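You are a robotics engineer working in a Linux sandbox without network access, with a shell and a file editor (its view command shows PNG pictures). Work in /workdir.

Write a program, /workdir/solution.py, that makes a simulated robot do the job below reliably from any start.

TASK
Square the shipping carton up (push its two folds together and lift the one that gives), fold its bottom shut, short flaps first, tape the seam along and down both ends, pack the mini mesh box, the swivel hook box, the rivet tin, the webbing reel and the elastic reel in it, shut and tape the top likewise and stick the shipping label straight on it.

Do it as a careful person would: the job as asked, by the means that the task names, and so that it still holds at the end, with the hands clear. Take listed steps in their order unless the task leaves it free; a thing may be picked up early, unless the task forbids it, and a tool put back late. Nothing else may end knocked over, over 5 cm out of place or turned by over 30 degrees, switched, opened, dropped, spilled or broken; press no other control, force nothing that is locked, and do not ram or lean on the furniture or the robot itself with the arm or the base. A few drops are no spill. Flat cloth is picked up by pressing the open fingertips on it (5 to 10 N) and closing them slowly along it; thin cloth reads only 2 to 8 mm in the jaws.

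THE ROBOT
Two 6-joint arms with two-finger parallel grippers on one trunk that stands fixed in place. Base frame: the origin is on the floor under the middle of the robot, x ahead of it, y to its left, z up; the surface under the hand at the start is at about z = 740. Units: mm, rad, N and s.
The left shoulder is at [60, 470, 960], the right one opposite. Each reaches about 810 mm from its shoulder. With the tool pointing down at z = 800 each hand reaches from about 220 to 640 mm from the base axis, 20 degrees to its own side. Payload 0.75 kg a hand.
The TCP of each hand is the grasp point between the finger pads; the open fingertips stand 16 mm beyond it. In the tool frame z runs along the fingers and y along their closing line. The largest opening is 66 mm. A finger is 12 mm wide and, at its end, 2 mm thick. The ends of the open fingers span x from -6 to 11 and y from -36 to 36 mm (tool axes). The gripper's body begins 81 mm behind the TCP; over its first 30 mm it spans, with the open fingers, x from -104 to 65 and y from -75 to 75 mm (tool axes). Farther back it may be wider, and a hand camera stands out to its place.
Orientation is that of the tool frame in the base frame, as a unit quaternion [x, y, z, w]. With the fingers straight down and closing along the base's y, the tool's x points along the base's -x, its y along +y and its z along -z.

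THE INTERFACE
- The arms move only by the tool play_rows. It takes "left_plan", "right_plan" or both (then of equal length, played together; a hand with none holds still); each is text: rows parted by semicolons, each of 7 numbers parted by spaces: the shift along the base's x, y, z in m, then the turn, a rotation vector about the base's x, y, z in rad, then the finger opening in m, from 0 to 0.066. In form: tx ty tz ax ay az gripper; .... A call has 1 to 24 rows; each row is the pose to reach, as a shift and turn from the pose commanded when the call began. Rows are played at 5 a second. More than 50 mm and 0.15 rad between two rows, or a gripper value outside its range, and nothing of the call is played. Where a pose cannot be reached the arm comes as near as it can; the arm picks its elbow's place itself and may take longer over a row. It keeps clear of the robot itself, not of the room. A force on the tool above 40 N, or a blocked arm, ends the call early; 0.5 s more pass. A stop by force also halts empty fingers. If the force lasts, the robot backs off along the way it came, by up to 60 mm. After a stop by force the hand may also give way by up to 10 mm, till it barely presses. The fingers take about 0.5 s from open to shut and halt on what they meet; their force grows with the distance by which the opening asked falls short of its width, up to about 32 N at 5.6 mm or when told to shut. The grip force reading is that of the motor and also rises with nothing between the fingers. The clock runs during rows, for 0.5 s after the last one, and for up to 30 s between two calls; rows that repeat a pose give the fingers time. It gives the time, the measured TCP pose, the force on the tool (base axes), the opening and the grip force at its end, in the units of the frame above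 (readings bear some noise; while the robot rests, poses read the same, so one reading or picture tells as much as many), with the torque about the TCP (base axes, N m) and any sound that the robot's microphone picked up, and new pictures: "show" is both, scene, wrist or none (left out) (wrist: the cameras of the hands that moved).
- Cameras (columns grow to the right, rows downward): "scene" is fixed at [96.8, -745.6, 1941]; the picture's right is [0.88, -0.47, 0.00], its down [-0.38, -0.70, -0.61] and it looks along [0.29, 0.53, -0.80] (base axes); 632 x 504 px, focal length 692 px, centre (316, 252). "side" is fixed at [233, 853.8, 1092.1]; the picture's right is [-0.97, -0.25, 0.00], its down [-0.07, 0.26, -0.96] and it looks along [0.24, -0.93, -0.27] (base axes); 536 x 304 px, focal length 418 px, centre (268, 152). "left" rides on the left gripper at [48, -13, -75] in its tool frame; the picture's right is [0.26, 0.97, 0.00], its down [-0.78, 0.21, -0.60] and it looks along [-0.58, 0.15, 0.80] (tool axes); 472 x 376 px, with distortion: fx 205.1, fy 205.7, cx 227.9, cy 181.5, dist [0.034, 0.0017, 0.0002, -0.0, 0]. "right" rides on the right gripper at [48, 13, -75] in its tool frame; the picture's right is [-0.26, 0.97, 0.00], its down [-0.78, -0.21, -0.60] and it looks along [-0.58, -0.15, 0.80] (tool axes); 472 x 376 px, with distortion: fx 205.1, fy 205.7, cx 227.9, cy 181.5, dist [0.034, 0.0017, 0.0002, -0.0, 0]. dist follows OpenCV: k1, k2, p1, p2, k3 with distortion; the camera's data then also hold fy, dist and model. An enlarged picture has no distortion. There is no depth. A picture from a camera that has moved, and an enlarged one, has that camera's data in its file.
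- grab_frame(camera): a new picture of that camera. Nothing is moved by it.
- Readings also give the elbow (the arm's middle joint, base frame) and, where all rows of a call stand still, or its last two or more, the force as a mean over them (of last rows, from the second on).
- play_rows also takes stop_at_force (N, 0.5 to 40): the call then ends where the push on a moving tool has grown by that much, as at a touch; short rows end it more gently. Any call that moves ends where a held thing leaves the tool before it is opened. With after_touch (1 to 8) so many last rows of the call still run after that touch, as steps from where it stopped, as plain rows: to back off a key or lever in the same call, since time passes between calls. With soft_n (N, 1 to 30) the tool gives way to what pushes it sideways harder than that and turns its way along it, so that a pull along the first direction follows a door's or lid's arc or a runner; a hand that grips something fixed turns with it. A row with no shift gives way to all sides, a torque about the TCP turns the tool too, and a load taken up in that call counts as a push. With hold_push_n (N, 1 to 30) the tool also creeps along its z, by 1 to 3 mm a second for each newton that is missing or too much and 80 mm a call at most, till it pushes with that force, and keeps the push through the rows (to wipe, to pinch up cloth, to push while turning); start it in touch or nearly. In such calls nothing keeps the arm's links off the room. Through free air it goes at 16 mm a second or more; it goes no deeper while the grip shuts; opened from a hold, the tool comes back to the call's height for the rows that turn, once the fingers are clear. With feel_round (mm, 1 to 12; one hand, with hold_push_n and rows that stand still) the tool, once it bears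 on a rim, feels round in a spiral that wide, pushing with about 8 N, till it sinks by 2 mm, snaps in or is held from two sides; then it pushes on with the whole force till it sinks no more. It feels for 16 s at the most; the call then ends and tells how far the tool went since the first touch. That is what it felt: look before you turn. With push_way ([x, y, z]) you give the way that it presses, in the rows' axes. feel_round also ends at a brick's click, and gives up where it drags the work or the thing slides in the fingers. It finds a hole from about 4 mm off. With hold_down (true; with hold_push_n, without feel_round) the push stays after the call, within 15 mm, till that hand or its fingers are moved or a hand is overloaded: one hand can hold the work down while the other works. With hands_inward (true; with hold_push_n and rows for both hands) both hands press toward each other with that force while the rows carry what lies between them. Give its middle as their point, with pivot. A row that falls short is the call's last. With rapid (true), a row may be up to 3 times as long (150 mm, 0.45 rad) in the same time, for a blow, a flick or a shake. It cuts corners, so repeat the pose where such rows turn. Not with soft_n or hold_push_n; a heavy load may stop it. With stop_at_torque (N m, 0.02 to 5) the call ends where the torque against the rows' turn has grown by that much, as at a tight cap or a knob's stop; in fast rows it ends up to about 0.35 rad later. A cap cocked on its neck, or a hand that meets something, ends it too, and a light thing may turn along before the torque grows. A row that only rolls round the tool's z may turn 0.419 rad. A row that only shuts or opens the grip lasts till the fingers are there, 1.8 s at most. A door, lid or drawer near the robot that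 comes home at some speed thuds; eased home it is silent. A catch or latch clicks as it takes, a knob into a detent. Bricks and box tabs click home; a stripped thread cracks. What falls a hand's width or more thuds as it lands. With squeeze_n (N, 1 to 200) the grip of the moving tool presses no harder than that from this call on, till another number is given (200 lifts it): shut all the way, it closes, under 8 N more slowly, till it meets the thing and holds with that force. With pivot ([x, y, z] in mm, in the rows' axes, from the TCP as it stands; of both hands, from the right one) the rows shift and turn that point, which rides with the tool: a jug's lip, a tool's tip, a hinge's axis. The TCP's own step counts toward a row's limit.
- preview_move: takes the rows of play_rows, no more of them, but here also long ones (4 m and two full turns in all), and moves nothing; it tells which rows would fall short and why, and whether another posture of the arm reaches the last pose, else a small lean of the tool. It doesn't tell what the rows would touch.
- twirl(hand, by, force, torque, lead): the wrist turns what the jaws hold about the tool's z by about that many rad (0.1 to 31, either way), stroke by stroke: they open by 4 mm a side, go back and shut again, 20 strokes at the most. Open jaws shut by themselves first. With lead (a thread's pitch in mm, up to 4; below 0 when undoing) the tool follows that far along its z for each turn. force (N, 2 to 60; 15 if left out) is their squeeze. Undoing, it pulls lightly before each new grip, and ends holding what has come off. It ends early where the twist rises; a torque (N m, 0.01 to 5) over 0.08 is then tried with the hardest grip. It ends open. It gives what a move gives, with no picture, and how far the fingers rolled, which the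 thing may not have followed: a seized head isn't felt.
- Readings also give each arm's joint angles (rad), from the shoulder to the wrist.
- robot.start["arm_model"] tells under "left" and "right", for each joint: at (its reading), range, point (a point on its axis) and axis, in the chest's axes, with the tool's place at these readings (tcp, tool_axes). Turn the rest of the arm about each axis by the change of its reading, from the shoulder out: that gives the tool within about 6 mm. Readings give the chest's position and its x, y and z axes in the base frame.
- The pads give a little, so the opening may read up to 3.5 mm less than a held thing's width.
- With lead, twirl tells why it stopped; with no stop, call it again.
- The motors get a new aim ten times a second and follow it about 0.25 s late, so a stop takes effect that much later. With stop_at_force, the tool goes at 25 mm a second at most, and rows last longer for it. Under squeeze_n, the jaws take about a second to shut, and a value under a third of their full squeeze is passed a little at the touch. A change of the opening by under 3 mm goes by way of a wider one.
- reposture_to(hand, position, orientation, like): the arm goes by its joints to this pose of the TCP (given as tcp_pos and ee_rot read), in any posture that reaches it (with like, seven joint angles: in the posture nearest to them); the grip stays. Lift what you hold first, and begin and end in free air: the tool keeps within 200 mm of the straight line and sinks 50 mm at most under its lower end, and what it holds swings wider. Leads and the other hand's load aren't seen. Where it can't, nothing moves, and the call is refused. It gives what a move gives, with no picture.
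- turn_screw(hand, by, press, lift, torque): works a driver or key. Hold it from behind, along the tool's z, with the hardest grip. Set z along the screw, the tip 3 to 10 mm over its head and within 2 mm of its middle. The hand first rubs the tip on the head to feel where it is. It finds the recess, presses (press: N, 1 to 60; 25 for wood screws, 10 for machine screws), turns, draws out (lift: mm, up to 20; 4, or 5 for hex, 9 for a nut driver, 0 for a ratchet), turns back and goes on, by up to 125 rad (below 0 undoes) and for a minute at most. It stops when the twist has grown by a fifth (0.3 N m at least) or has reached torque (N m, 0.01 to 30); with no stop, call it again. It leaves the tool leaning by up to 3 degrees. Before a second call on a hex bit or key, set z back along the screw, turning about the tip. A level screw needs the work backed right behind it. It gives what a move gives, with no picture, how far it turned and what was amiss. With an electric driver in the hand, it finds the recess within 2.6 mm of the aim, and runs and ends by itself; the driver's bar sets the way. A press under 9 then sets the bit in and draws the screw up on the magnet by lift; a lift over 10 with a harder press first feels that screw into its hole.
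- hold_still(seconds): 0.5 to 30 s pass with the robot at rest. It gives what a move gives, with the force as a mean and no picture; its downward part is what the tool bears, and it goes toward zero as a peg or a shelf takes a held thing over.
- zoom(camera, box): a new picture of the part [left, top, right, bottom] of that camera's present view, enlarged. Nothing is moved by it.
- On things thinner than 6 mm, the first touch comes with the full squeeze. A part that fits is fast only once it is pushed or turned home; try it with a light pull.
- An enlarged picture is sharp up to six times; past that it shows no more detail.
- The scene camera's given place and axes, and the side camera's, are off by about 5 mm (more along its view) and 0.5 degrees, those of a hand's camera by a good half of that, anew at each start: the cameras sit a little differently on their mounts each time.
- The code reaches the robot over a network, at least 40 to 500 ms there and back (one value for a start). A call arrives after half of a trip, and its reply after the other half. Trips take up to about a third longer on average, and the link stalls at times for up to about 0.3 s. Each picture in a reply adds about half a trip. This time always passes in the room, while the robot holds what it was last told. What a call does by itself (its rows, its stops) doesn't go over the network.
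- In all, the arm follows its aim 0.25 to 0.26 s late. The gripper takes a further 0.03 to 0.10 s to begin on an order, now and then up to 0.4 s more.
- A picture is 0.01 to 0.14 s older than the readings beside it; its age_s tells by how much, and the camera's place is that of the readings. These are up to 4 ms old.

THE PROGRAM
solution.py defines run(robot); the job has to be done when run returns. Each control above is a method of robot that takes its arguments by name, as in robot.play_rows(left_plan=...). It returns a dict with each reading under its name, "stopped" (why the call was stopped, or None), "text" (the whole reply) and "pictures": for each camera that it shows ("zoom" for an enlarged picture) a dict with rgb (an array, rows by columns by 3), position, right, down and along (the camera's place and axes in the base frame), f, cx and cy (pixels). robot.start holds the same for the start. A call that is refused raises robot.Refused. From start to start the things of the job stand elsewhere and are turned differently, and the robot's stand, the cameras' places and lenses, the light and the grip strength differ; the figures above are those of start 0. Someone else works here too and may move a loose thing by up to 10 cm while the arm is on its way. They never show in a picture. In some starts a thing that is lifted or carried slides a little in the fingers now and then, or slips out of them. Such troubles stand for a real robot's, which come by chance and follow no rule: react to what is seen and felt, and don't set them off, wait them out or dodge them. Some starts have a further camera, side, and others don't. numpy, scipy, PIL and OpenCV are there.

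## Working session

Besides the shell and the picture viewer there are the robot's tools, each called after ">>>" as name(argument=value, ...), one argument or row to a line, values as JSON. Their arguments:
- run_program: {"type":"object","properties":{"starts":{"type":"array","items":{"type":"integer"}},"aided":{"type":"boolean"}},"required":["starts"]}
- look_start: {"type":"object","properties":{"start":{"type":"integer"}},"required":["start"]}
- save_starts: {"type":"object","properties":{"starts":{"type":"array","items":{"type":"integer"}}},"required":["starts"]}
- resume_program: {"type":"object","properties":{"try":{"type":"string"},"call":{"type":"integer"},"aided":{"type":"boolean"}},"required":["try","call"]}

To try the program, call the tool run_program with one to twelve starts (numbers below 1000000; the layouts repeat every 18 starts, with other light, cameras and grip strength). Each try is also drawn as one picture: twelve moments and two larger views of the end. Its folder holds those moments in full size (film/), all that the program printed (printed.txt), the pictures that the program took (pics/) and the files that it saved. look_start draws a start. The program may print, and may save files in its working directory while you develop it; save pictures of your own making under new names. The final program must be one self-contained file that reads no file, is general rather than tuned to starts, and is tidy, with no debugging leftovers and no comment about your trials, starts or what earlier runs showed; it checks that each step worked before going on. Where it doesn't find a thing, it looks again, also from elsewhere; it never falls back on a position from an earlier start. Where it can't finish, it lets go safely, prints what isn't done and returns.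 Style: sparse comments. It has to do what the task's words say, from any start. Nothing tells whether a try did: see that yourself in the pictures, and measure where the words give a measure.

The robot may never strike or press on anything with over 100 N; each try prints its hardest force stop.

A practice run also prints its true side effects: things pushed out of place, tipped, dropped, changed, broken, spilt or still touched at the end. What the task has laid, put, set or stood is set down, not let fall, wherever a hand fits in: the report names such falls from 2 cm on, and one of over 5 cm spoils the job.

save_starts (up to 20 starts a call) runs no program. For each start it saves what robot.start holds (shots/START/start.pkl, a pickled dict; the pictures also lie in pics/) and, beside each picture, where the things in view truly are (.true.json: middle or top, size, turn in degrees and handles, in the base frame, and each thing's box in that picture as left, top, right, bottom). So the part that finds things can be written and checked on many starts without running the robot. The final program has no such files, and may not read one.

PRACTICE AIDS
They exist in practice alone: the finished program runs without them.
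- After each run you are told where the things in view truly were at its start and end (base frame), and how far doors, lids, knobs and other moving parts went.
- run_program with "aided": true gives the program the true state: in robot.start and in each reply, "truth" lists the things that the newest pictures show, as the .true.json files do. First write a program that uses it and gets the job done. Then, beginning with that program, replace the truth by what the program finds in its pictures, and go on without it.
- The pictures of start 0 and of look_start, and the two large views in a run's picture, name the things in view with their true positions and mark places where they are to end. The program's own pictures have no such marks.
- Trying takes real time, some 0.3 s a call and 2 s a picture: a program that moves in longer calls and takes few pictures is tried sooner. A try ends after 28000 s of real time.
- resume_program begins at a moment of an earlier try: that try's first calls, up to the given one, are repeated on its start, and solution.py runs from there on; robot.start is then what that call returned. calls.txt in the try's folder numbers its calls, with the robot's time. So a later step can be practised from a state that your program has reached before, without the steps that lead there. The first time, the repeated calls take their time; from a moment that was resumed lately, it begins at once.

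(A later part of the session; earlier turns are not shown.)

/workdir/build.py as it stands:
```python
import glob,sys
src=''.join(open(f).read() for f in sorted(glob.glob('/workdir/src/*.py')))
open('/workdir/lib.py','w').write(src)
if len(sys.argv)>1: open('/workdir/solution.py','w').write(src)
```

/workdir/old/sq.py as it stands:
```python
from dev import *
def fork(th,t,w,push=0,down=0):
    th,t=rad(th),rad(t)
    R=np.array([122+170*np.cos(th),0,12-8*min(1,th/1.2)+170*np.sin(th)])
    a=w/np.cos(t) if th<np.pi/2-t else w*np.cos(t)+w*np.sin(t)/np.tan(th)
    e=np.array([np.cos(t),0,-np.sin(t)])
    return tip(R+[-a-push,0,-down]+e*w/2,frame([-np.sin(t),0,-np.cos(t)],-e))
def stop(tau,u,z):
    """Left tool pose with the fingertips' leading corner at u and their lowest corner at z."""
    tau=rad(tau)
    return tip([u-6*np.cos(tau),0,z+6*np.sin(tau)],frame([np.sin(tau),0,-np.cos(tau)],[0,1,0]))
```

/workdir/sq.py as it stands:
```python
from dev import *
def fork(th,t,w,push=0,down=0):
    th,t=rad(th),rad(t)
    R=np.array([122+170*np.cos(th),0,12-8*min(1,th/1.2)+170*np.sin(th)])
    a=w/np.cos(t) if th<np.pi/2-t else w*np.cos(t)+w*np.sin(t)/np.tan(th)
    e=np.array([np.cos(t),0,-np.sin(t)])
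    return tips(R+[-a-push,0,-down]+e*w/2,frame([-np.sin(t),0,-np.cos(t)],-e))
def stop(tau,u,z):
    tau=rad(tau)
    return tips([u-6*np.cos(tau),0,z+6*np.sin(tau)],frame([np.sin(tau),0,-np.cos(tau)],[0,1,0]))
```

>>> run_program(
  starts=[13,2],
  aided=true,
)

```text
start 13: the program ran to its end; ended at 98 s after 71 calls; force stops 0; side effects: picking tray is still touched; picture: runs/023_start13/film.png
truly, at the start (base frame, mm): shipping carton middle [465.0, 38.0, 742.0], turned -100.0 degrees; mini mesh box middle [406.0, 343.0, 762.0], turned 97.0 degrees; shipping carton inside top [421.0, 46.0, 828.0], turned -100.0 degrees; swivel hook box middle [496.0, 309.0, 757.0], turned 97.0 degrees; rivet tin middle [484.0, 410.0, 756.0], turned 97.0 degrees; webbing reel middle [583.0, 314.0, 759.0], turned 97.0 degrees; elastic reel middle [571.0, 413.0, 765.0], turned 97.0 degrees; shipping label middle [672.0, -316.0, 815.0], turned -122.0 degrees; picking tray middle [496.0, 354.0, 746.0], turned 97.0 degrees; shipping carton back bottom flap middle [342.0, -112.0, 752.0], turned to 0.0 degrees (shut 90.0, open 0.0); shipping carton front bottom flap middle [373.0, 55.0, 742.0], turned to 0.0 degrees (shut 90.0, open 0.0); shipping carton back wall middle [435.0, -129.0, 752.0], turned to 178.0 degrees (shut 90.0, open 0.0); shipping carton left bottom flap middle [383.0, 89.0, 749.0], turned to 0.0 degrees (shut 90.0, open 0.0); shipping carton left wall middle [471.0, 73.0, 749.0], turned to 2.0 degrees (shut 90.0, open 0.0); shipping carton left top flap middle [560.0, 57.0, 749.0], turned to 0.0 degrees (shut 90.0, open 0.0); shipping carton back top flap middle [527.0, -146.0, 752.0], turned to 0.0 degrees (shut 90.0, open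 0.0)
truly, at the end (base frame, mm): shipping carton middle [466.0, 105.0, 742.0], turned -89.0 degrees; mini mesh box middle [411.0, 336.0, 762.0], turned 98.0 degrees; shipping carton inside top [421.0, 105.0, 828.0], turned -89.0 degrees; swivel hook box middle [502.0, 303.0, 757.0], turned 98.0 degrees; rivet tin middle [488.0, 404.0, 756.0], turned 98.0 degrees; webbing reel middle [589.0, 310.0, 759.0], turned 98.0 degrees; elastic reel middle [575.0, 409.0, 765.0], turned 98.0 degrees; shipping label middle [672.0, -316.0, 815.0], turned -122.0 degrees; shipping carton left wall middle [465.0, 140.0, 749.0], turned to 2.0 degrees (shut 90.0, open 0.0); shipping carton right wall middle [469.0, -100.0, 745.0], turned to 2.0 degrees (shut 90.0, open 0.0); shipping carton left top flap middle [555.0, 142.0, 749.0], turned to 0.2 degrees (shut 90.0, open 0.0); picking tray middle [501.0, 349.0, 746.0], turned 98.0 degrees; shipping carton left bottom flap middle [375.0, 139.0, 749.0], turned to 0.1 degrees (shut 90.0, open 0.0); shipping carton back wall middle [469.0, -65.0, 752.0], turned to 178.0 degrees (shut 90.0, open 0.0); shipping carton right top flap middle [559.0, -98.0, 745.0], turned to -0.1 degrees (shut 90.0, open 0.0); shipping carton front top flap middle [560.0, 107.0, 742.0], turned to -0.0 degrees (shut 90.0, open 0.0)
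truly, parts that move: shipping carton back bottom flap turns from 90 (shut) to 0 (open) degrees: 0 at the start, 0 to 0.4 on the way, 0.4 at the end; shipping carton front bottom flap turns from 90 (shut) to 0 (open) degrees: 0 at the start, 0 to 0.1 on the way, 0.1 at the end; shipping carton back wall turns from 90 (shut) to 0 (open) degrees: 178 at the start, 178 to 178 on the way, 178 at the end; shipping carton left bottom flap turns from 90 (shut) to 0 (open) degrees: 0 at the start, 0 to 0.1 on the way, 0.1 at the end; shipping carton left wall turns from 90 (shut) to 0 (open) degrees: 2 at the start, 2 to 2 on the way, 2 at the end; shipping carton left top flap turns from 90 (shut) to 0 (open) degrees: 0 at the start, 0 to 0.2 on the way, 0.2 at the end; shipping carton back top flap turns from 90 (shut) to 0 (open) degrees: 0 at the start, 0 to 0.4 on the way, 0.4 at the end; shipping carton right top flap turns from 90 (shut) to 0 (open) degrees: -0 at the start, -0.1 to 0.1 on the way, -0.1 at the end

start 2: the program ran to its end; ended at 101 s after 71 calls; force stops 1, the hardest at 42 N; side effects: picking tray is still touched; picture: runs/023_start2/film.png
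truly, at the start (base frame, mm): shipping carton middle [436.0, 31.0, 742.0], turned -89.0 degrees; mini mesh box middle [652.0, 328.0, 762.0], turned -90.0 degrees; shipping carton inside top [392.0, 30.0, 828.0], turned -89.0 degrees; swivel hook box middle [567.0, 372.0, 757.0], turned -90.0 degrees; rivet tin middle [567.0, 270.0, 756.0], turned -90.0 degrees; webbing reel middle [480.0, 377.0, 759.0], turned -90.0 degrees; elastic reel middle [480.0, 277.0, 765.0], turned -90.0 degrees; shipping label middle [646.0, -401.0, 815.0], turned -83.0 degrees; shipping carton back bottom flap middle [345.0, -141.0, 752.0], turned to 0.0 degrees (shut 90.0, open 0.0); shipping carton right bottom flap middle [350.0, -176.0, 745.0], turned to -0.0 degrees (shut 90.0, open 0.0); shipping carton back wall middle [439.0, -139.0, 752.0], turned to 178.0 degrees (shut 90.0, open 0.0); shipping carton front bottom flap middle [342.0, 29.0, 742.0], turned to 0.0 degrees (shut 90.0, open 0.0); shipping carton right wall middle [440.0, -174.0, 745.0], turned to 2.0 degrees (shut 90.0, open 0.0); shipping carton left bottom flap middle [346.0, 65.0, 749.0], turned to 0.0 degrees (shut 90.0, open 0.0); shipping carton left wall middle [436.0, 66.0, 749.0], turned to 2.0 degrees (shut 90.0, open 0.0); shipping carton back top flap middle [533.0, -137.0, 752.0], turned to 0.0 degrees (shut 90.0, open 0.0)
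truly, at the end (base frame, mm): shipping carton middle [440.0, 88.0, 742.0], turned -89.0 degrees; mini mesh box middle [668.0, 327.0, 762.0], turned -87.0 degrees; shipping carton inside top [396.0, 87.0, 828.0], turned -89.0 degrees; swivel hook box middle [581.0, 369.0, 757.0], turned -87.0 degrees; rivet tin middle [586.0, 267.0, 756.0], turned -88.0 degrees; webbing reel middle [494.0, 370.0, 759.0], turned -88.0 degrees; elastic reel middle [498.0, 270.0, 765.0], turned -88.0 degrees; shipping label middle [646.0, -401.0, 815.0], turned -83.0 degrees; shipping carton left wall middle [440.0, 123.0, 749.0], turned to 2.0 degrees (shut 90.0, open 0.0); shipping carton right wall middle [444.0, -117.0, 745.0], turned to 2.0 degrees (shut 90.0, open 0.0); shipping carton left top flap middle [530.0, 125.0, 749.0], turned to 0.1 degrees (shut 90.0, open 0.0); shipping carton right bottom flap middle [354.0, -118.0, 745.0], turned to -0.1 degrees (shut 90.0, open 0.0); shipping carton left bottom flap middle [350.0, 122.0, 749.0], turned to 0.1 degrees (shut 90.0, open 0.0); shipping carton back wall middle [443.0, -82.0, 752.0], turned to 178.0 degrees (shut 90.0, open 0.0); shipping carton right top flap middle [534.0, -115.0, 745.0], turned to -0.1 degrees (shut 90.0, open 0.0); shipping carton front top flap middle [534.0, 90.0, 742.0], turned to 0.1 degrees (shut 90.0, open 0.0)
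truly, parts that move: shipping carton back bottom flap turns from 90 (shut) to 0 (open) degrees: 0 at the start, 0 to 0.4 on the way, 0.4 at the end; shipping carton right bottom flap turns from 90 (shut) to 0 (open) degrees: -0 at the start, -0.1 to -0 on the way, -0.1 at the end; shipping carton back wall turns from 90 (shut) to 0 (open) degrees: 178 at the start, 178 to 178 on the way, 178 at the end; shipping carton front bottom flap turns from 90 (shut) to 0 (open) degrees: 0 at the start, 0 to 0 on the way, 0 at the end; shipping carton right wall turns from 90 (shut) to 0 (open) degrees: 2 at the start, 2 to 2 on the way, 2 at the end; shipping carton left bottom flap turns from 90 (shut) to 0 (open) degrees: 0 at the start, 0 to 0.1 on the way, 0.1 at the end; shipping carton left wall turns from 90 (shut) to 0 (open) degrees: 2 at the start, 2 to 2 on the way, 2 at the end; shipping carton back top flap turns from 90 (shut) to 0 (open) degrees: 0 at the start, 0 to 0.3 on the way, 0.3 at the end
```

```bash
cd /workdir; for d in runs/023*; do echo $d; cat $d/log.txt | sed 's/l p\[[^]]*\]/l/;s/r p\[[^]]*\]/r/;s/t=[0-9.]* //;s/BW=[0-9]* //;s/ r[0-9.]* F/ F/g;s/ g[0-9.]* |//g;s/RW=.*//' | tr '\n' ' ' | sed 's/==/\n/g;s/  */ /g'; echo; done
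```

```text
runs/023_start13

 side20 h3 r e[ 1.2 -6.2 -1.9] F[-4. -5. 1.] l e[ 1. -0.3 7.5] F[-10. 7. 16.] r e[ 6.5 -16.7 -4.8] F[-2. -8. -5.] [up] carton[470 49 754]y-97.0t6 LW=2 [down] carton[468 48 742]y-98.0t0 LW=2 
 side20 h7 r e[-2. -5. -1.4] F[-5. -4. 2.] l e[-0.2 0.4 7.7] F[-7. 5. 17.] r e[-3.4 -3.2 -2.7] F[-0. -0. -4.] [up] carton[465 60 742]y-95.0t0 LW=2 [down] carton[465 59 742]y-95.0t0 LW=2 
 edge25 h10 r e[ 4.4 -8.7 -0.3] F[-7. -8. 4.] l e[ 1.8 -0.6 7.7] F[-6. 5. 12.] r e[ 13.9 -18.6 -2.2] F[-1. -8. -5.] [up] carton[470 70 755]y-93.0t6 LW=2 [down] carton[467 68 742]y-94.0t0 LW=2 
 edge25 h3 r e[ 0.8 -6.1 -2.3] F[-7. -4. 3.] l e[ 2.8 -0.1 7.5] F[-8. 6. 16.] r e[ 6.6 -16.4 -5.6] F[-1. -7. -4.] [up] carton[471 79 754]y-93.0t6 LW=2 [down] carton[469 78 742]y-95.0t0 LW=2 
 L8 side20 h7 r e[ 1.9 -7.9 -4. ] F[-5. -5. 2.] l e[5.3 3.5 8.1] F[-4. 6. 12.] r e[ 5.5 -14.4 -7.3] F[ 0. -5. -5.] [up] carton[468 90 753]y-93.0t5 LW=2 [down] carton[468 88 742]y-92.0t0 LW=2 
 L32 side20 h7 r e[-3.5 -6.4 -5.7] F[-6. -5. 2.] l e[ 2.1 -4.4 9.3] F[-7. 4. 15.] r e[ 4.6 -16.1 -7.3] F[-0. -5. -4.] [up] carton[471 98 754]y-90.0t6 LW=2 [down] carton[469 97 742]y-91.0t0 LW=2 
 side3 h3 r e[ 4.2 -8.4 -2.3] F[-7. -8. 3.] l e[ 7.5 -5.1 20.1] F[-8. 5. 24.] r e[ 1.9 -1.1 -2.4] F[-1. -1. -5.] [up] carton[466 105 742]y-89.0t0 LW=2 [down] carton[466 105 742]y-89.0t0 LW=2 
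runs/023_start2

 side20 h3 r e[ 4.7 -10.2 -0.4] F[-5. -6. 2.] l e[ 2.3 -0.6 12.9] F[-11. 11. 27.] r e[ 7.6 -19.2 -2.7] F[ 0. -8. -5.] [up] carton[434 40 753]y-89.0t5 LW=2 [down] carton[435 39 742]y-89.0t0 LW=2 
 side20 h7 r e[ 2.3 -10.6 -0.4] F[-6. -7. 2.] l e[ 1.9 -1.3 12.8] F[-14. 13. 26.] r e[ 0.6 -0.8 -0.6] F[-1. -1. -5.] [up] carton[434 46 742]y-89.0t0 LW=2 [down] carton[434 46 742]y-89.0t0 LW=2 
 edge25 h10 r e[ 2.3 -10.9 -1.5] F[-6. -7. 4.] l e[ 1.1 0.4 12.4] F[-17. 15. 32.] r e[ 6.9 -20.3 -6.2] F[-0. -8. -4.] [up] carton[438 56 754]y-88.0t6 LW=2 [down] carton[437 55 742]y-89.0t0 LW=2 
 edge25 h3 STOP 50.2 stopped in row 2 (left hand): the force on the tool passed its limit at 42 N (the readings are from after the stop); the r e[ 3.6 -9. -2.5] F[-4. -6. 6.] l e[ 2.3 3.1 -0.2] F[2. 2. 2.] r e[ 7.5 -15.8 -7.8] F[ 0. -5. -5.] [up] carton[441 69 754]y-90.0t6 LW=2 [down] carton[438 68 742]y-91.0t0 LW=2 
 L8 side20 h7 r e[ 3.9 -8.6 -1.4] F[-5. -6. 2.] l e[ 1.8 0.7 10.7] F[-12. 9. 25.] r e[ 9.1 -17.9 -4.4] F[-0. -7. -5.] [up] carton[436 79 754]y-91.0t6 LW=2 [down] carton[436 77 742]y-91.0t0 LW=2 
 L32 side20 h7 r e[ 4.6 -12.1 -1.1] F[-6. -9. 3.] l e[ 7.7 -5.1 17.3] F[-7. 6. 24.] r e[ 11. -22. -3.8] F[ -1. -10. -5.] [up] carton[438 84 754]y-90.0t6 LW=2 [down] carton[438 83 742]y-90.0t0 LW=2 
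 side3 h3 r e[ 1.7 -17.8 -3.1] F[ -7. -12. 7.] l e[14.4 -3.9 20.9] F[-6. 5. 25.] r e[ 8.4 -27.2 -7.9] F[ -1. -11. -5.] [up] carton[443 88 754]y-87.0t5 LW=2 [down] carton[440 88 742]y-89.0t0 LW=2 
```

```bash
cd /workdir; ls; wc -l src/*.py dev.py sq.py; ls runs
```

```text
__pycache__
build.py
dev.py
dv.py
last.sh
lay.py
lib.py
mont.py
old
pics
pr.sh
resume.pkl
runs
shots
solution.py
sq.py
src
start0
v
  154 src/a_geom.py
  120 src/b_motion.py
   54 dev.py
   10 sq.py
  338 total
002_start9
003_start0
004_start12
005_start12
006_start12
007_start2
008_start2
009_start2
010_start12
011_start12
012_start2
013_start9
014_start9
015_start9
016_start9
017_start9
018_start9
019_start13
020_start13
021_start13
021_start2
022_start13
023_start13
023_start2
```

```bash
cd /workdir; cat src/a_geom.py src/b_motion.py
```

```text
"""Squares a flat carton, tapes its bottom, packs it, tapes its top and labels it."""
import cv2
import numpy as np
from scipy.optimize import least_squares
from scipy.spatial.transform import Rotation

TABLE = 740.
X, Y, Z = np.eye(3)
rad, deg = np.radians, np.degrees
norm, inv = np.linalg.norm, np.linalg.inv


class Failed(Exception):
    pass


# ---------------------------------------------------------------- geometry

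def unit(v):
    return np.asarray(v, float) / norm(v)


def rot(v):
    return Rotation.from_rotvec(v).as_matrix()


def rotvec(R):
    return Rotation.from_matrix(R[:3, :3]).as_rotvec()


def Ry(a):
    c, s = np.cos(a), np.sin(a)
    return np.array([[c, 0, s], [0, 1, 0], [-s, 0, c]])


def Rz(a):
    c, s = np.cos(a), np.sin(a)
    return np.array([[c, -s, 0], [s, c, 0], [0, 0, 1]])


def wrap(a, period=2 * np.pi):
    return (a + period / 2) % period - period / 2


def pose(p=(0, 0, 0), R=np.eye(3)):
    T = np.eye(4)
    T[:3, :3], T[:3, 3] = R, p
    return T


def flat(x, y, yaw, z=TABLE):
    return pose([x, y, z], Rz(yaw))


def heading(T):
    return np.arctan2(T[1, 0], T[0, 0])


def apply(T, P):
    return np.asarray(P, float) @ T[:3, :3].T + T[:3, 3]


def frame(z, y):
    z = unit(z)
    x = unit(np.cross(y, z))
    return np.column_stack([x, np.cross(z, x), z])


def tips(p, R):
    """Tool pose with the point between the fingertips at p."""
    return pose(np.asarray(p, float) - 16 * R[:, 2], R)


def shift(T, d):
    return pose(T[:3, 3] + d, T[:3, :3])


def up(T, z):
    return shift(T, Z * z)


def back(T, d):
    return shift(T, -d * T[:3, 2])


def apart(A, B):
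    return norm(B[:3, 3] - A[:3, 3]), norm(rotvec(B[:3, :3] @ A[:3, :3].T))


def blend(A, B, t):
    return pose(A[:3, 3] + t * (B[:3, 3] - A[:3, 3]), rot(t * rotvec(B[:3, :3] @ A[:3, :3].T)) @ A[:3, :3])


# ---------------------------------------------------------------- kinematics

SIDE = {'left': 1, 'right': -1}
LIMITS = np.array([[-3.05, 3.05], [-1.815, 1.22], [0.035, 3.107], [-3.05, 3.05], [-1.83, 2.2], [-3.05, 3.05]])
UPPER, FORE, HAND, CRANK = 305.9, 300., 200., 0.1974


def shoulder(h):
    return np.array([60, 470 * SIDE[h], 960.])


def links(h, q):
    """Elbow, wrist and tool pose at the joint angles q."""
    s = -SIDE[h]
    A = Rz(s * q[0])
    elbow = shoulder(h) + A @ Ry(q[1] + CRANK)[:, 2] * UPPER
    B = A @ Ry(q[1] + q[2])
    wrist = elbow + B[:, 2] * FORE
    R = B @ Rz(s * q[3]) @ Ry(q[4]) @ Rz(s * q[5])
    return elbow, wrist, pose(wrist + R[:, 2] * HAND, R)


def fk(h, q):
    return links(h, q)[2]


def ik(h, T, near=(0, 0, 0, 0, 1, 0)):
    s = -SIDE[h]
    d = T[:3, 3] - T[:3, 2] * HAND - shoulder(h)
    n = norm(d)
    if not 60 < n < UPPER + FORE - 1:
        return None
    turn, lean = np.arctan2(d[1], d[0]), np.arctan2(np.hypot(d[0], d[1]), d[2])
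    a = lean - np.arccos((UPPER ** 2 + n * n - FORE ** 2) / (2 * UPPER * n))
    f = lean + np.arccos((FORE ** 2 + n * n - UPPER ** 2) / (2 * FORE * n))
    M = (Rz(turn) @ Ry(f)).T @ T[:3, :3]
    both = [np.array([s * turn, a - CRANK, f - a + CRANK, s * np.arctan2(k * M[1, 2], k * M[0, 2]),
                      k * np.arccos(np.clip(M[2, 2], -1, 1)), s * np.arctan2(k * M[2, 1], -k * M[2, 0])]) for k in (1, -1)]
    return min(both, key=lambda q: np.abs(q - near)[3:5].sum())


def ease(h, q):
    """How far a posture is from the joint limits, full stretch and a straight wrist (rad)."""
    if q is None:
        return -1.
    return min((q - LIMITS[:, 0]).min(), (LIMITS[:, 1] - q).min(), q[2] - CRANK - .2, abs(q[4]) - .15)


def trace(h, q, poses):
    """The last posture and the least ease on the straight way through these poses."""
    worst, last = 9., fk(h, q)
    for T in poses:
        d, a = apart(last, T)
        n = int(max(d / 30, a / .12)) + 1
        for i in range(n):
            nxt = ik(h, blend(last, T, (i + 1) / n), q)
            if nxt is None or np.abs(nxt - q).max() > 1:
                return q, -1.
            q, worst = nxt, min(worst, ease(h, nxt))
        last = T
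    return q, worst


# ---------------------------------------------------------------- motion

def friction(h, q):
    """How far each joint trails its command (rad)."""
    reach = norm((links(h, q)[1] - shoulder(h))[:2])
    return np.array([2.2, 1 + .029 * reach, 7, 3.5, 3.2, 2.4]) / 1000


class Arms:
    """Moves the hands by absolute poses and makes up for the joints' friction."""

    def __init__(self, robot):
        self.robot, self.last = robot, robot.start
        self.grip = {h: min(66., self.width(h)) for h in SIDE}
        self.rest()

    def rest(self):
        self.cmd = {h: self.tcp(h) for h in SIDE}
        self.goal = dict(self.cmd)
        self.drag = {h: np.zeros(6) for h in SIDE}

    def tcp(self, h):
        return pose(self.last[h + '_tcp_pos'], Rotation.from_quat(self.last[h + '_ee_rot']).as_matrix())

    def q(self, h):
        return np.delete(self.last[h + '_joint angles'], 2)

    def width(self, h):
        return self.last[h + '_grip_width']

    def lag(self, h):
        return self.tcp(h)[:3, 3] - self.goal[h][:3, 3]

    def play(self, rows, grips, **options):
        fine, last = [], self.cmd
        for row in rows:
            n = 1 + int(max(max(d / 48, a / .145) for d, a in (apart(last[h], T) for h, T in row.items())))
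            fine += [{h: blend(last[h], T, (i + 1) / n) for h, T in row.items()} for i in range(n)]
            last = row
        for part in np.array_split(fine, (len(fine) + 23) // 24):
            plans = {h + '_plan': ';'.join(' '.join('%.5f' % v for v in np.r_[
                (row[h][:3, 3] - self.cmd[h][:3, 3]) / 1000, rotvec(row[h] @ inv(self.cmd[h])), grips[h] / 1000])
                for row in part) for h in grips}
            self.last = self.robot.play_rows(**plans, **options)
            self.grip.update(grips)
            if self.last['stopped']:
                self.rest()
                return False
            self.cmd = {**self.cmd, **part[-1]}
        return True

    def move(self, left=None, right=None, gl=None, gr=None, step=40., turn=.13, hold=0, press=(), **options):
        """Goes through the poses given for each hand. The hands named in press are meant to end short of them."""
        paths, grips = {}, {}
        for h, T, g in (('left', left, gl), ('right', right, gr)):
            if T is not None or g is not None:
                paths[h] = T if isinstance(T, list) else [self.goal[h] if T is None else T]
                grips[h] = self.grip[h] if g is None else g
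        before = {h: self.q(h) for h in paths}
        last = {h: self.goal[h] for h in paths}
        q = {h: ik(h, last[h], before[h]) for h in paths}
        q = {h: before[h] if q[h] is None else q[h] for h in paths}
        drag, rows = dict(self.drag), []
        for k in range(max(map(len, paths.values()))):
            nxt = {h: path[min(k, len(path) - 1)] for h, path in paths.items()}
            n = 1 + int(max(max(d / step, a / turn) for d, a in (apart(last[h], nxt[h]) for h in paths)) - 1e-3)
            for i in range(n):
                row = {}
                for h in paths:
                    new = ik(h, blend(last[h], nxt[h], (i + 1) / n), q[h])
                    if new is None or np.abs(new - q[h]).max() > 2 or (new < LIMITS[:, 0]).any() or (new > LIMITS[:, 1]).any():
                        raise Failed('the %s hand cannot reach %s' % (h, nxt[h][:3, 3].round()))
                    drag[h] = np.clip(drag[h] + (new - q[h]) / .002, -1, 1)
                    q[h], row[h] = new, fk(h, new + drag[h] * friction(h, new))
                rows.append(row)
            last = nxt
        if not self.play(rows + rows[-1:] * hold, grips, **options):
            return False
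        self.goal.update(last)
        self.drag = drag
        for h in paths:
            if h not in press:
                self.anchor(h, before[h])
        return True

    def anchor(self, h, before):
        """Takes the commanded pose anew from the readings, as relative moves drift."""
        q = self.q(h)
        band, aim = friction(h, q), ik(h, self.cmd[h], q)
        drag = self.drag[h] if aim is None else np.clip((aim - q) / band, -1, 1)
        slid = (np.abs(self.drag[h]) == 1) & (np.abs(q - before) > .004)
        self.drag[h] = np.where(slid, self.drag[h], drag)
        self.cmd[h], self.goal[h] = fk(h, q + self.drag[h] * band), self.tcp(h)

    def settle(self, left=None, right=None, tol=1.8, tries=3, **options):
        for _ in range(tries):
            off = {h: T for h, T in (('left', left), ('right', right))
                   if T is not None and np.any(np.array(apart(T, self.tcp(h))) > [tol, .02])}
            if not off or not self.move(**off, **options):
                break

    def swing(self, h, T, like=(0, 0, 0, 0, 1, 0)):
        """Goes to a pose through free air, by the joints where the straight way is awkward."""
        q = ik(h, T, like)
        if q is None:
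            raise Failed('the %s hand cannot reach %s' % (h, T[:3, 3].round()))
        end, least = trace(h, self.q(h), [T])
        if least > .02 and np.abs(end - q).max() < .1:
            return self.move(**{h: T})
        before = self.q(h)
        self.last = self.robot.reposture_to(hand=h, position=list(T[:3, 3]), like=list(np.insert(q, 2, 0)),
                                            orientation=list(Rotation.from_matrix(T[:3, :3]).as_quat()))
        if self.last['stopped']:
            self.rest()
            return False
        self.cmd[h], self.drag[h] = T, np.sign(q - before)
        self.anchor(h, before)
        return True
```

```bash
cd /workdir; cat dev.py sq.py; cat solution.py; cat last.sh pr.sh build.py
```

```text
import os,pickle,traceback
os.system('python3 /workdir/build.py') if not os.environ.get('NOBUILD') and os.getcwd()=='/workdir' else None
from lib import *
import lib
np.set_printoptions(precision=1,suppress=True,linewidth=200)
def log(*a): print(*a,file=open('log.txt','a'))
def cframe(c): return flat(*c['centre'][:2],rad(c['yaw']))
class Mixin:
    def devinit(s):
        s.watch=['carton'];s.T={};s.S={};s.up(s.robot.start)
        if s.robot.start['clock']>1:
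            d=pickle.load(open('/workdir/resume.pkl','rb'));T=s.T;s.__dict__.update(d);s.T={**s.T,**T};log('resumed')
    def up(s,r):
        s.now={t['name'].replace('shipping carton ','').replace('shipping ',''):t for t in r.get('truth') or []};s.T.update(s.now)
    def snap(s,tag='',cams=('scene',)):
        seen={}
        for c in cams: s.up(s.robot.grab_frame(camera=c));seen.update(s.now)
        s.now=seen;o=f'[{tag}] t={s.last["clock"]} '
        for n,t in sorted(seen.items()):
            if 'now' in t:
                if 'flap' not in n or abs(t['now'])>1.5: o+=''.join(w[0] for w in n.split()).upper()+f'={t["now"]:.0f} '
            elif n in s.watch: o+=f'{n}{np.array(t.get("centre",t.get("top"))).astype(int)}y{t.get("yaw")}t{t.get("tilt")} '
        log(o)
    def st(s,hs=('left','right'),ref=None):
        o=''
        for h in hs:
            T=s.tcp(h);C=(ref or s.goal)[h]
            o+=f'{h[0]} p{T[:3,3].round()} e{T[:3,3]-C[:3,3]} r{deg(apart(T,C)[1]):.1f} F{np.array(s.last[h+"_wrist_force"]).round()} g{s.width(h)} | '
        log('   ',o)
    def mark(s,tag):
        s.last=s.robot.hold_still(seconds=0.5)
        pickle.dump({k:v for k,v in s.__dict__.items() if k not in('robot','last')},open(f'mark_{tag}.pkl','wb'));log('MARK',tag,'t',s.last['clock'],'call',s.robot._n-1)
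    def play(s,*a,**k):
        ok=super().play(*a,**k)
        if not ok: log('STOP',s.last['clock'],str(s.last['stopped'])[:120])
        return ok
    def zoomat(b,h,p,r):
        if h in SIDE or h not in b.S: b.S[h]=b.robot.grab_frame(camera=h)['pictures'][h]
        c=b.S[h];d=np.array(p)-c['position'];z=d@c['along'];u=c['cx']+c['f']*(d@c['right'])/z;v=c['cy']+c['f']*(d@c['down'])/z
        k=c['f']*r/z;H,W=c['rgb'].shape[:2]
        try: r=b.robot.zoom(camera=h,box=[int(x) for x in np.clip([u-k*1.25,v-k,u+k*1.25,v+k],0,[W,H,W,H])]);b.up(r);return r['pictures']['zoom']
        except b.robot.Refused as e: log('zoom refused',e)
class Dev(Mixin,Arms):
    def __init__(s,robot): super().__init__(robot);s.devinit()
def guard(f):
    def run(robot):
        try: f(robot)
        except Exception: log(traceback.format_exc()[-900:])
    return run
def gun_truth(g,R0):
    d=unit(np.array(g['centre'])-g['handles'][0]);e=unit([93,17,0])
    f=lambda r:np.r_[(rot(r)@R0)@e-d,np.arccos((rot(r)@R0)[2,2])-np.radians(g['tilt']),0.05*r]
    R=rot(least_squares(f,np.zeros(3)).x)@R0
    return pose(np.array(g['centre'])+R@[141.5,-50.5,0],R)
from dev import *
def fork(th,t,w,push=0,down=0):
    th,t=rad(th),rad(t)
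    R=np.array([122+170*np.cos(th),0,12-8*min(1,th/1.2)+170*np.sin(th)])
    a=w/np.cos(t) if th<np.pi/2-t else w*np.cos(t)+w*np.sin(t)/np.tan(th)
    e=np.array([np.cos(t),0,-np.sin(t)])
    return tips(R+[-a-push,0,-down]+e*w/2,frame([-np.sin(t),0,-np.cos(t)],-e))
def stop(tau,u,z):
    tau=rad(tau)
    return tips([u-6*np.cos(tau),0,z+6*np.sin(tau)],frame([np.sin(tau),0,-np.cos(tau)],[0,1,0]))
import sys
sys.path.insert(0,'/workdir')
from sq import *
def side(t,u,z):
    t=rad(t);return tips([u+6*np.cos(t),0,z+6*np.sin(t)],frame([-np.sin(t),0,-np.cos(t)],[0,-1,0]))
def edge(t,u,z,w=40):
    t=rad(t);e=np.array([np.cos(t),0,-np.sin(t)])
    return tips(np.array([u,0,z])-e*w/2,frame([-np.sin(t),0,-np.cos(t)],-e))
@guard
def run(robot):
    b=Dev(robot);both=('left','right')
    for name,tau,f,t,h in (('side20 h3',20,side,20,3),('side20 h7',20,side,20,7),('edge25 h10',20,edge,25,10),('edge25 h3',20,edge,25,3),('L8 side20 h7',8,side,20,7),('L32 side20 h7',32,side,20,7),('side3 h3',20,side,3,3)):
        C=cframe(b.T['carton']);log('==',name)
        l0,r0=C@stop(tau,-129,0),C@f(t,302,0)
        b.move(left=[up(b.tcp('left'),30),up(l0,50),up(l0,18)],right=[up(b.tcp('right'),30),up(r0,50),up(r0,18)],gl=40,gr=40);b.settle(left=up(l0,18),right=up(r0,18))
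        b.move(left=up(l0,-8),right=up(r0,-7),step=7,press=both)
        dr=b.lag('right')[2]-7;R=lambda u,z:up(C@f(t,u,z),dr)
        b.move(right=R(302,h+1),step=5)
        b.move(right=R(272,h),step=5,press=both);b.st(['right'])
        b.move(right=[R(266,h+15),R(258,h+45)],step=5,press=both);b.st();b.snap('up')
        b.move(right=[R(275,h+20),R(300,h+2)],step=8);b.snap('down')
#!/bin/bash
# usage: last.sh glob n cols scale
cd /workdir; d=${D:-$(ls -d runs/* | tail -1)}; python3 mont.py v/a.png ${3:-3} ${4:-1} $(ls $d/pics/*.png | grep -v 000_ | grep -E "${1:-.}" | tail -${2:-9})
#!/bin/bash
cd /workdir; d=$(ls -d runs/* | tail -1); echo $d; cat $d/log.txt | cut -c1-${W:-260} | tail -${N:-60}
import glob,sys
src=''.join(open(f).read() for f in sorted(glob.glob('/workdir/src/*.py')))
open('/workdir/lib.py','w').write(src)
if len(sys.argv)>1: open('/workdir/solution.py','w').write(src)
```

View /workdir/start0/pics/000_scene.png

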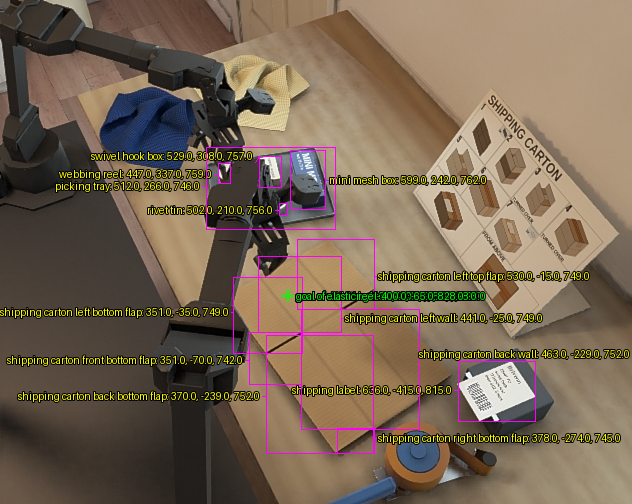

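```bash
cd /workdir; ls runs/008_start2 runs/008_start2/pics | head -60; cat runs/008_start2/log.txt 2>/dev/null| cut -c1-250 | head -60; cat runs/008_start2/printed.txt | cut -c1-250 | head -50; ls old
```

```text
runs/008_start2:
calls.txt
film
film.png
log.txt
pics
printed.txt
solution.py

runs/008_start2/pics:
000_left.json
000_left.png
000_right.json
000_right.png
000_scene.json
000_scene.png
000_side.json
000_side.png
005_left.json
005_left.png
006_right.json
006_right.png
008_scene.json
008_scene.png
009_left.json
009_left.png
010_right.json
010_right.png
012_scene.json
012_scene.png
014_scene.json
014_scene.png
016_scene.json
016_scene.png
018_scene.json
018_scene.png
020_scene.json
020_scene.png
022_scene.json
022_scene.png
024_scene.json
024_scene.png
026_scene.json
026_scene.png
028_scene.json
028_scene.png
030_scene.json
030_scene.png
033_scene.json
033_scene.png
    l p[431.6 178.1 773.9] e[-1.9  1.6  3.9] r[-0.4  0.9 -0.4] F[ 0.4 -0.5  2.4] g39.8 | r p[ 440.  -282.1  777.1] e[-1.5  0.3  7.1] r[0.5 1.2 0.5] F[1.3 0.  2. ] g40.1 | 
    l p[432.5 178.1 761.9] e[-1.   1.6 11.9] r[-0.8  0.9 -0.1] F[-8.3  6.9 19.6] g38.8 | r p[ 440.9 -282.4  762.7] e[-0.6  0.  12.7] r[0.8 1.  0.4] F[-4.3 -3.6 15.6] g38.5 | 
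[down] t=6.0 BW=178 blue tape gun[ 414 -403  769]y16.0t0 carton[436  31 742]y-89.0t0 label[ 646 -401  815]y-83.0t0 LBF=0 LTF=0 LW=2 RBF=-0 RTF=-0 RW=2 
STOP stopped in row 6 (left hand): the force on the tool passed its limit at 40 N (the readings are from after the stop); the commanded pose is now the mea
    l p[433.2 176.1 762.3] e[0. 0. 0.] r[0. 0. 0.] F[-0.5  1.7  6.4] g40.3 | r p[ 441.3 -280.7  763.2] e[0. 0. 0.] r[0. 0. 0.] F[-1.8 -1.1  7.4] g39.0 | 
[push] t=8.1 BW=178 blue tape gun[ 414 -403  769]y16.0t0 carton[436  31 742]y-89.0t0 label[ 646 -401  815]y-83.0t0 LBF=0 LTF=0 LW=2 RBF=-0 RTF=-0 RW=2 
    l p[446.  167.  762.8] e[12.2  9.8 11. ] r[-0.7 -1.2  1.6] F[-3.4  7.6 15.3] g40.3 | r p[ 441.9 -267.7  765. ] e[  0.9 -11.6  -7.1] r[-0.4  0.5 -1.2] F[ 0.2 -4.  -1.9] g40.1 | 
[6] t=9.8 BW=178 blue tape gun[ 414 -403  769]y16.0t0 carton[437  34 743]y-88.0t0 label[ 646 -401  815]y-83.0t0 LBF=0 LTF=0 LW=2 RBF=-0 RTF=-0 RW=2 
    l p[449.5 165.5 763.1] e[15.7  7.7 11.6] r[-0.8 -1.6  1.6] F[ 2.5  6.  13.7] g40.3 | r p[ 444.9 -269.4  778.1] e[  3.9 -15.4 -10.9] r[-1.2  0.5 -1.4] F[ 5.3 -4.9 -5.2] g40.1 | 
[12] t=11.1 BW=178 blue tape gun[ 414 -403  769]y16.0t0 carton[440  32 746]y-88.0t1 label[ 646 -401  815]y-83.0t0 LBF=0 LTF=0 LW=2 RBF=-0 RTF=-0 RW=2 
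    l p[451.3 168.8 763.4] e[17.5 10.1 12.4] r[-1.  -1.5  2.5] F[ 1.6  7.1 15.9] g40.3 | r p[ 447.1 -266.5  799.6] e[  6.2 -18.3 -11.3] r[-1.2  0.3 -1.5] F[ 3.9 -6.7 -3.7] g40.1 | 
[20] t=12.5 BW=177 blue tape gun[ 414 -403  769]y16.0t0 carton[440  34 751]y-88.0t4 label[ 646 -401  815]y-83.0t0 LBF=-0 LTF=0 LW=3 RBF=-0 RTF=-0 RW=3 
    l p[452.9 171.7 763.6] e[19.2 11.4 13.6] r[-1.  -1.3  3. ] F[-1.5  9.1 17.3] g40.9 | r p[ 448.7 -251.9  837. ] e[  8.2 -22.7 -11.5] r[-1.2 -0.1 -2.1] F[ 0.4 -8.2 -2.1] g40.1 | 
[35] t=14.3 BBF=0 BW=154 carton[439  35 743]y-89.0t1 label[ 646 -401  815]y-83.0t0 LBF=-0 LTF=0 LW=26 RBF=0 RTF=-0 RW=26 
    l p[454.4 174.9 763.2] e[20.7 13.1 14.4] r[-0.9 -1.4  3.6] F[-0.8 10.4 17.7] g40.9 | r p[ 455.8 -230.9  871.6] e[ 15.8 -30.4  -7.8] r[-1.3 -0.6 -2.8] F[ -2.4 -12.5   4.4] g40.3 | 
[50] t=16.1 BTF=0 BW=140 carton[439  36 744]y-89.0t1 label[ 646 -401  815]y-83.0t0 LBF=-0 LTF=0 LW=40 RBF=0 RTF=-0 RW=40 
    l p[455.9 177.5 762.6] e[22.2 14.4 15.2] r[-1.2 -0.8  3.8] F[-1.  11.8 18. ] g40.9 | r p[ 460.7 -189.7  911. ] e[ 21.3 -25.4   9.4] r[ 0.4 -1.9 -3.3] F[ -6.7 -15.   17.8] g40.6 | 
[65] t=17.9 BTF=0 BW=119 carton[441  36 745]y-88.0t1 label[ 646 -401  815]y-83.0t0 LBF=-0 LTF=0 LW=61 RBF=0 RTF=-0 RW=61 
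    l p[456.2 178.3 762.5] e[22.5 14.8 15.5] r[-1.3 -1.   4. ] F[-1.3 11.4 18.1] g40.9 | r p[ 459.7 -136.5  933.2] e[ 21.  -13.4  19.9] r[ 1.6 -1.6 -3.8] F[-2.  -7.1 17.2] g39.8 | 
[80] t=19.7 BTF=0 BW=98 carton[441  36 745]y-88.0t2 label[ 646 -401  815]y-83.0t0 LBF=-0 LTF=0 LW=82 RBF=0 RTF=-0 RW=82 
    l p[456.1 178.3 762.6] e[22.4 14.8 15.6] r[-1.4 -1.1  4. ] F[-1.7 10.8 18.5] g40.9 | r p[442.8 -98.6 914.9] e[ 4.6 -4.4 -0. ] r[-0.3 -0.7 -0.6] F[-2.3 -3.5  2.3] g40.1 | 
[90] t=21.1 BBF=0 BW=84 carton[436  35 746]y-90.0t2 label[ 646 -401  815]y-83.0t0 LBF=-0 LTF=0 LW=96 RBF=0 RTF=-0 RW=96 
    l p[456.1 178.4 762.6] e[22.4 14.9 15.6] r[-1.4 -1.1  3.8] F[-2.1 12.  16.6] g40.9 | r p[449.5 -87.9 911.3] e[ 11.7 -13.9  -1.8] r[-0.5 -0.6 -2.2] F[-3.8 -9.7  3.8] g40.0 | 
[97] t=22.4 BBF=0 BW=79 carton[439  36 746]y-89.0t2 label[ 646 -401  815]y-83.0t0 LBF=-0 LTF=0 LW=101 RBF=0 RTF=-0 RW=101 
[rel] t=24.4 BBF=0 BTF=0 BW=146 carton[438  32 744]y-88.0t1 label[ 646 -401  815]y-83.0t0 LBF=-0 LTF=0 LW=34 RBF=0 RW=34 
[5s] t=24.4 BBF=0 BTF=0 BW=147 carton[438  31 744]y-88.0t1 label[ 646 -401  815]y-83.0t0 LBF=-0 LTF=0 LW=33 RBF=0 RW=33 
base.py
dev.py
fr.py
ik.py
sq.py
t1.py
```

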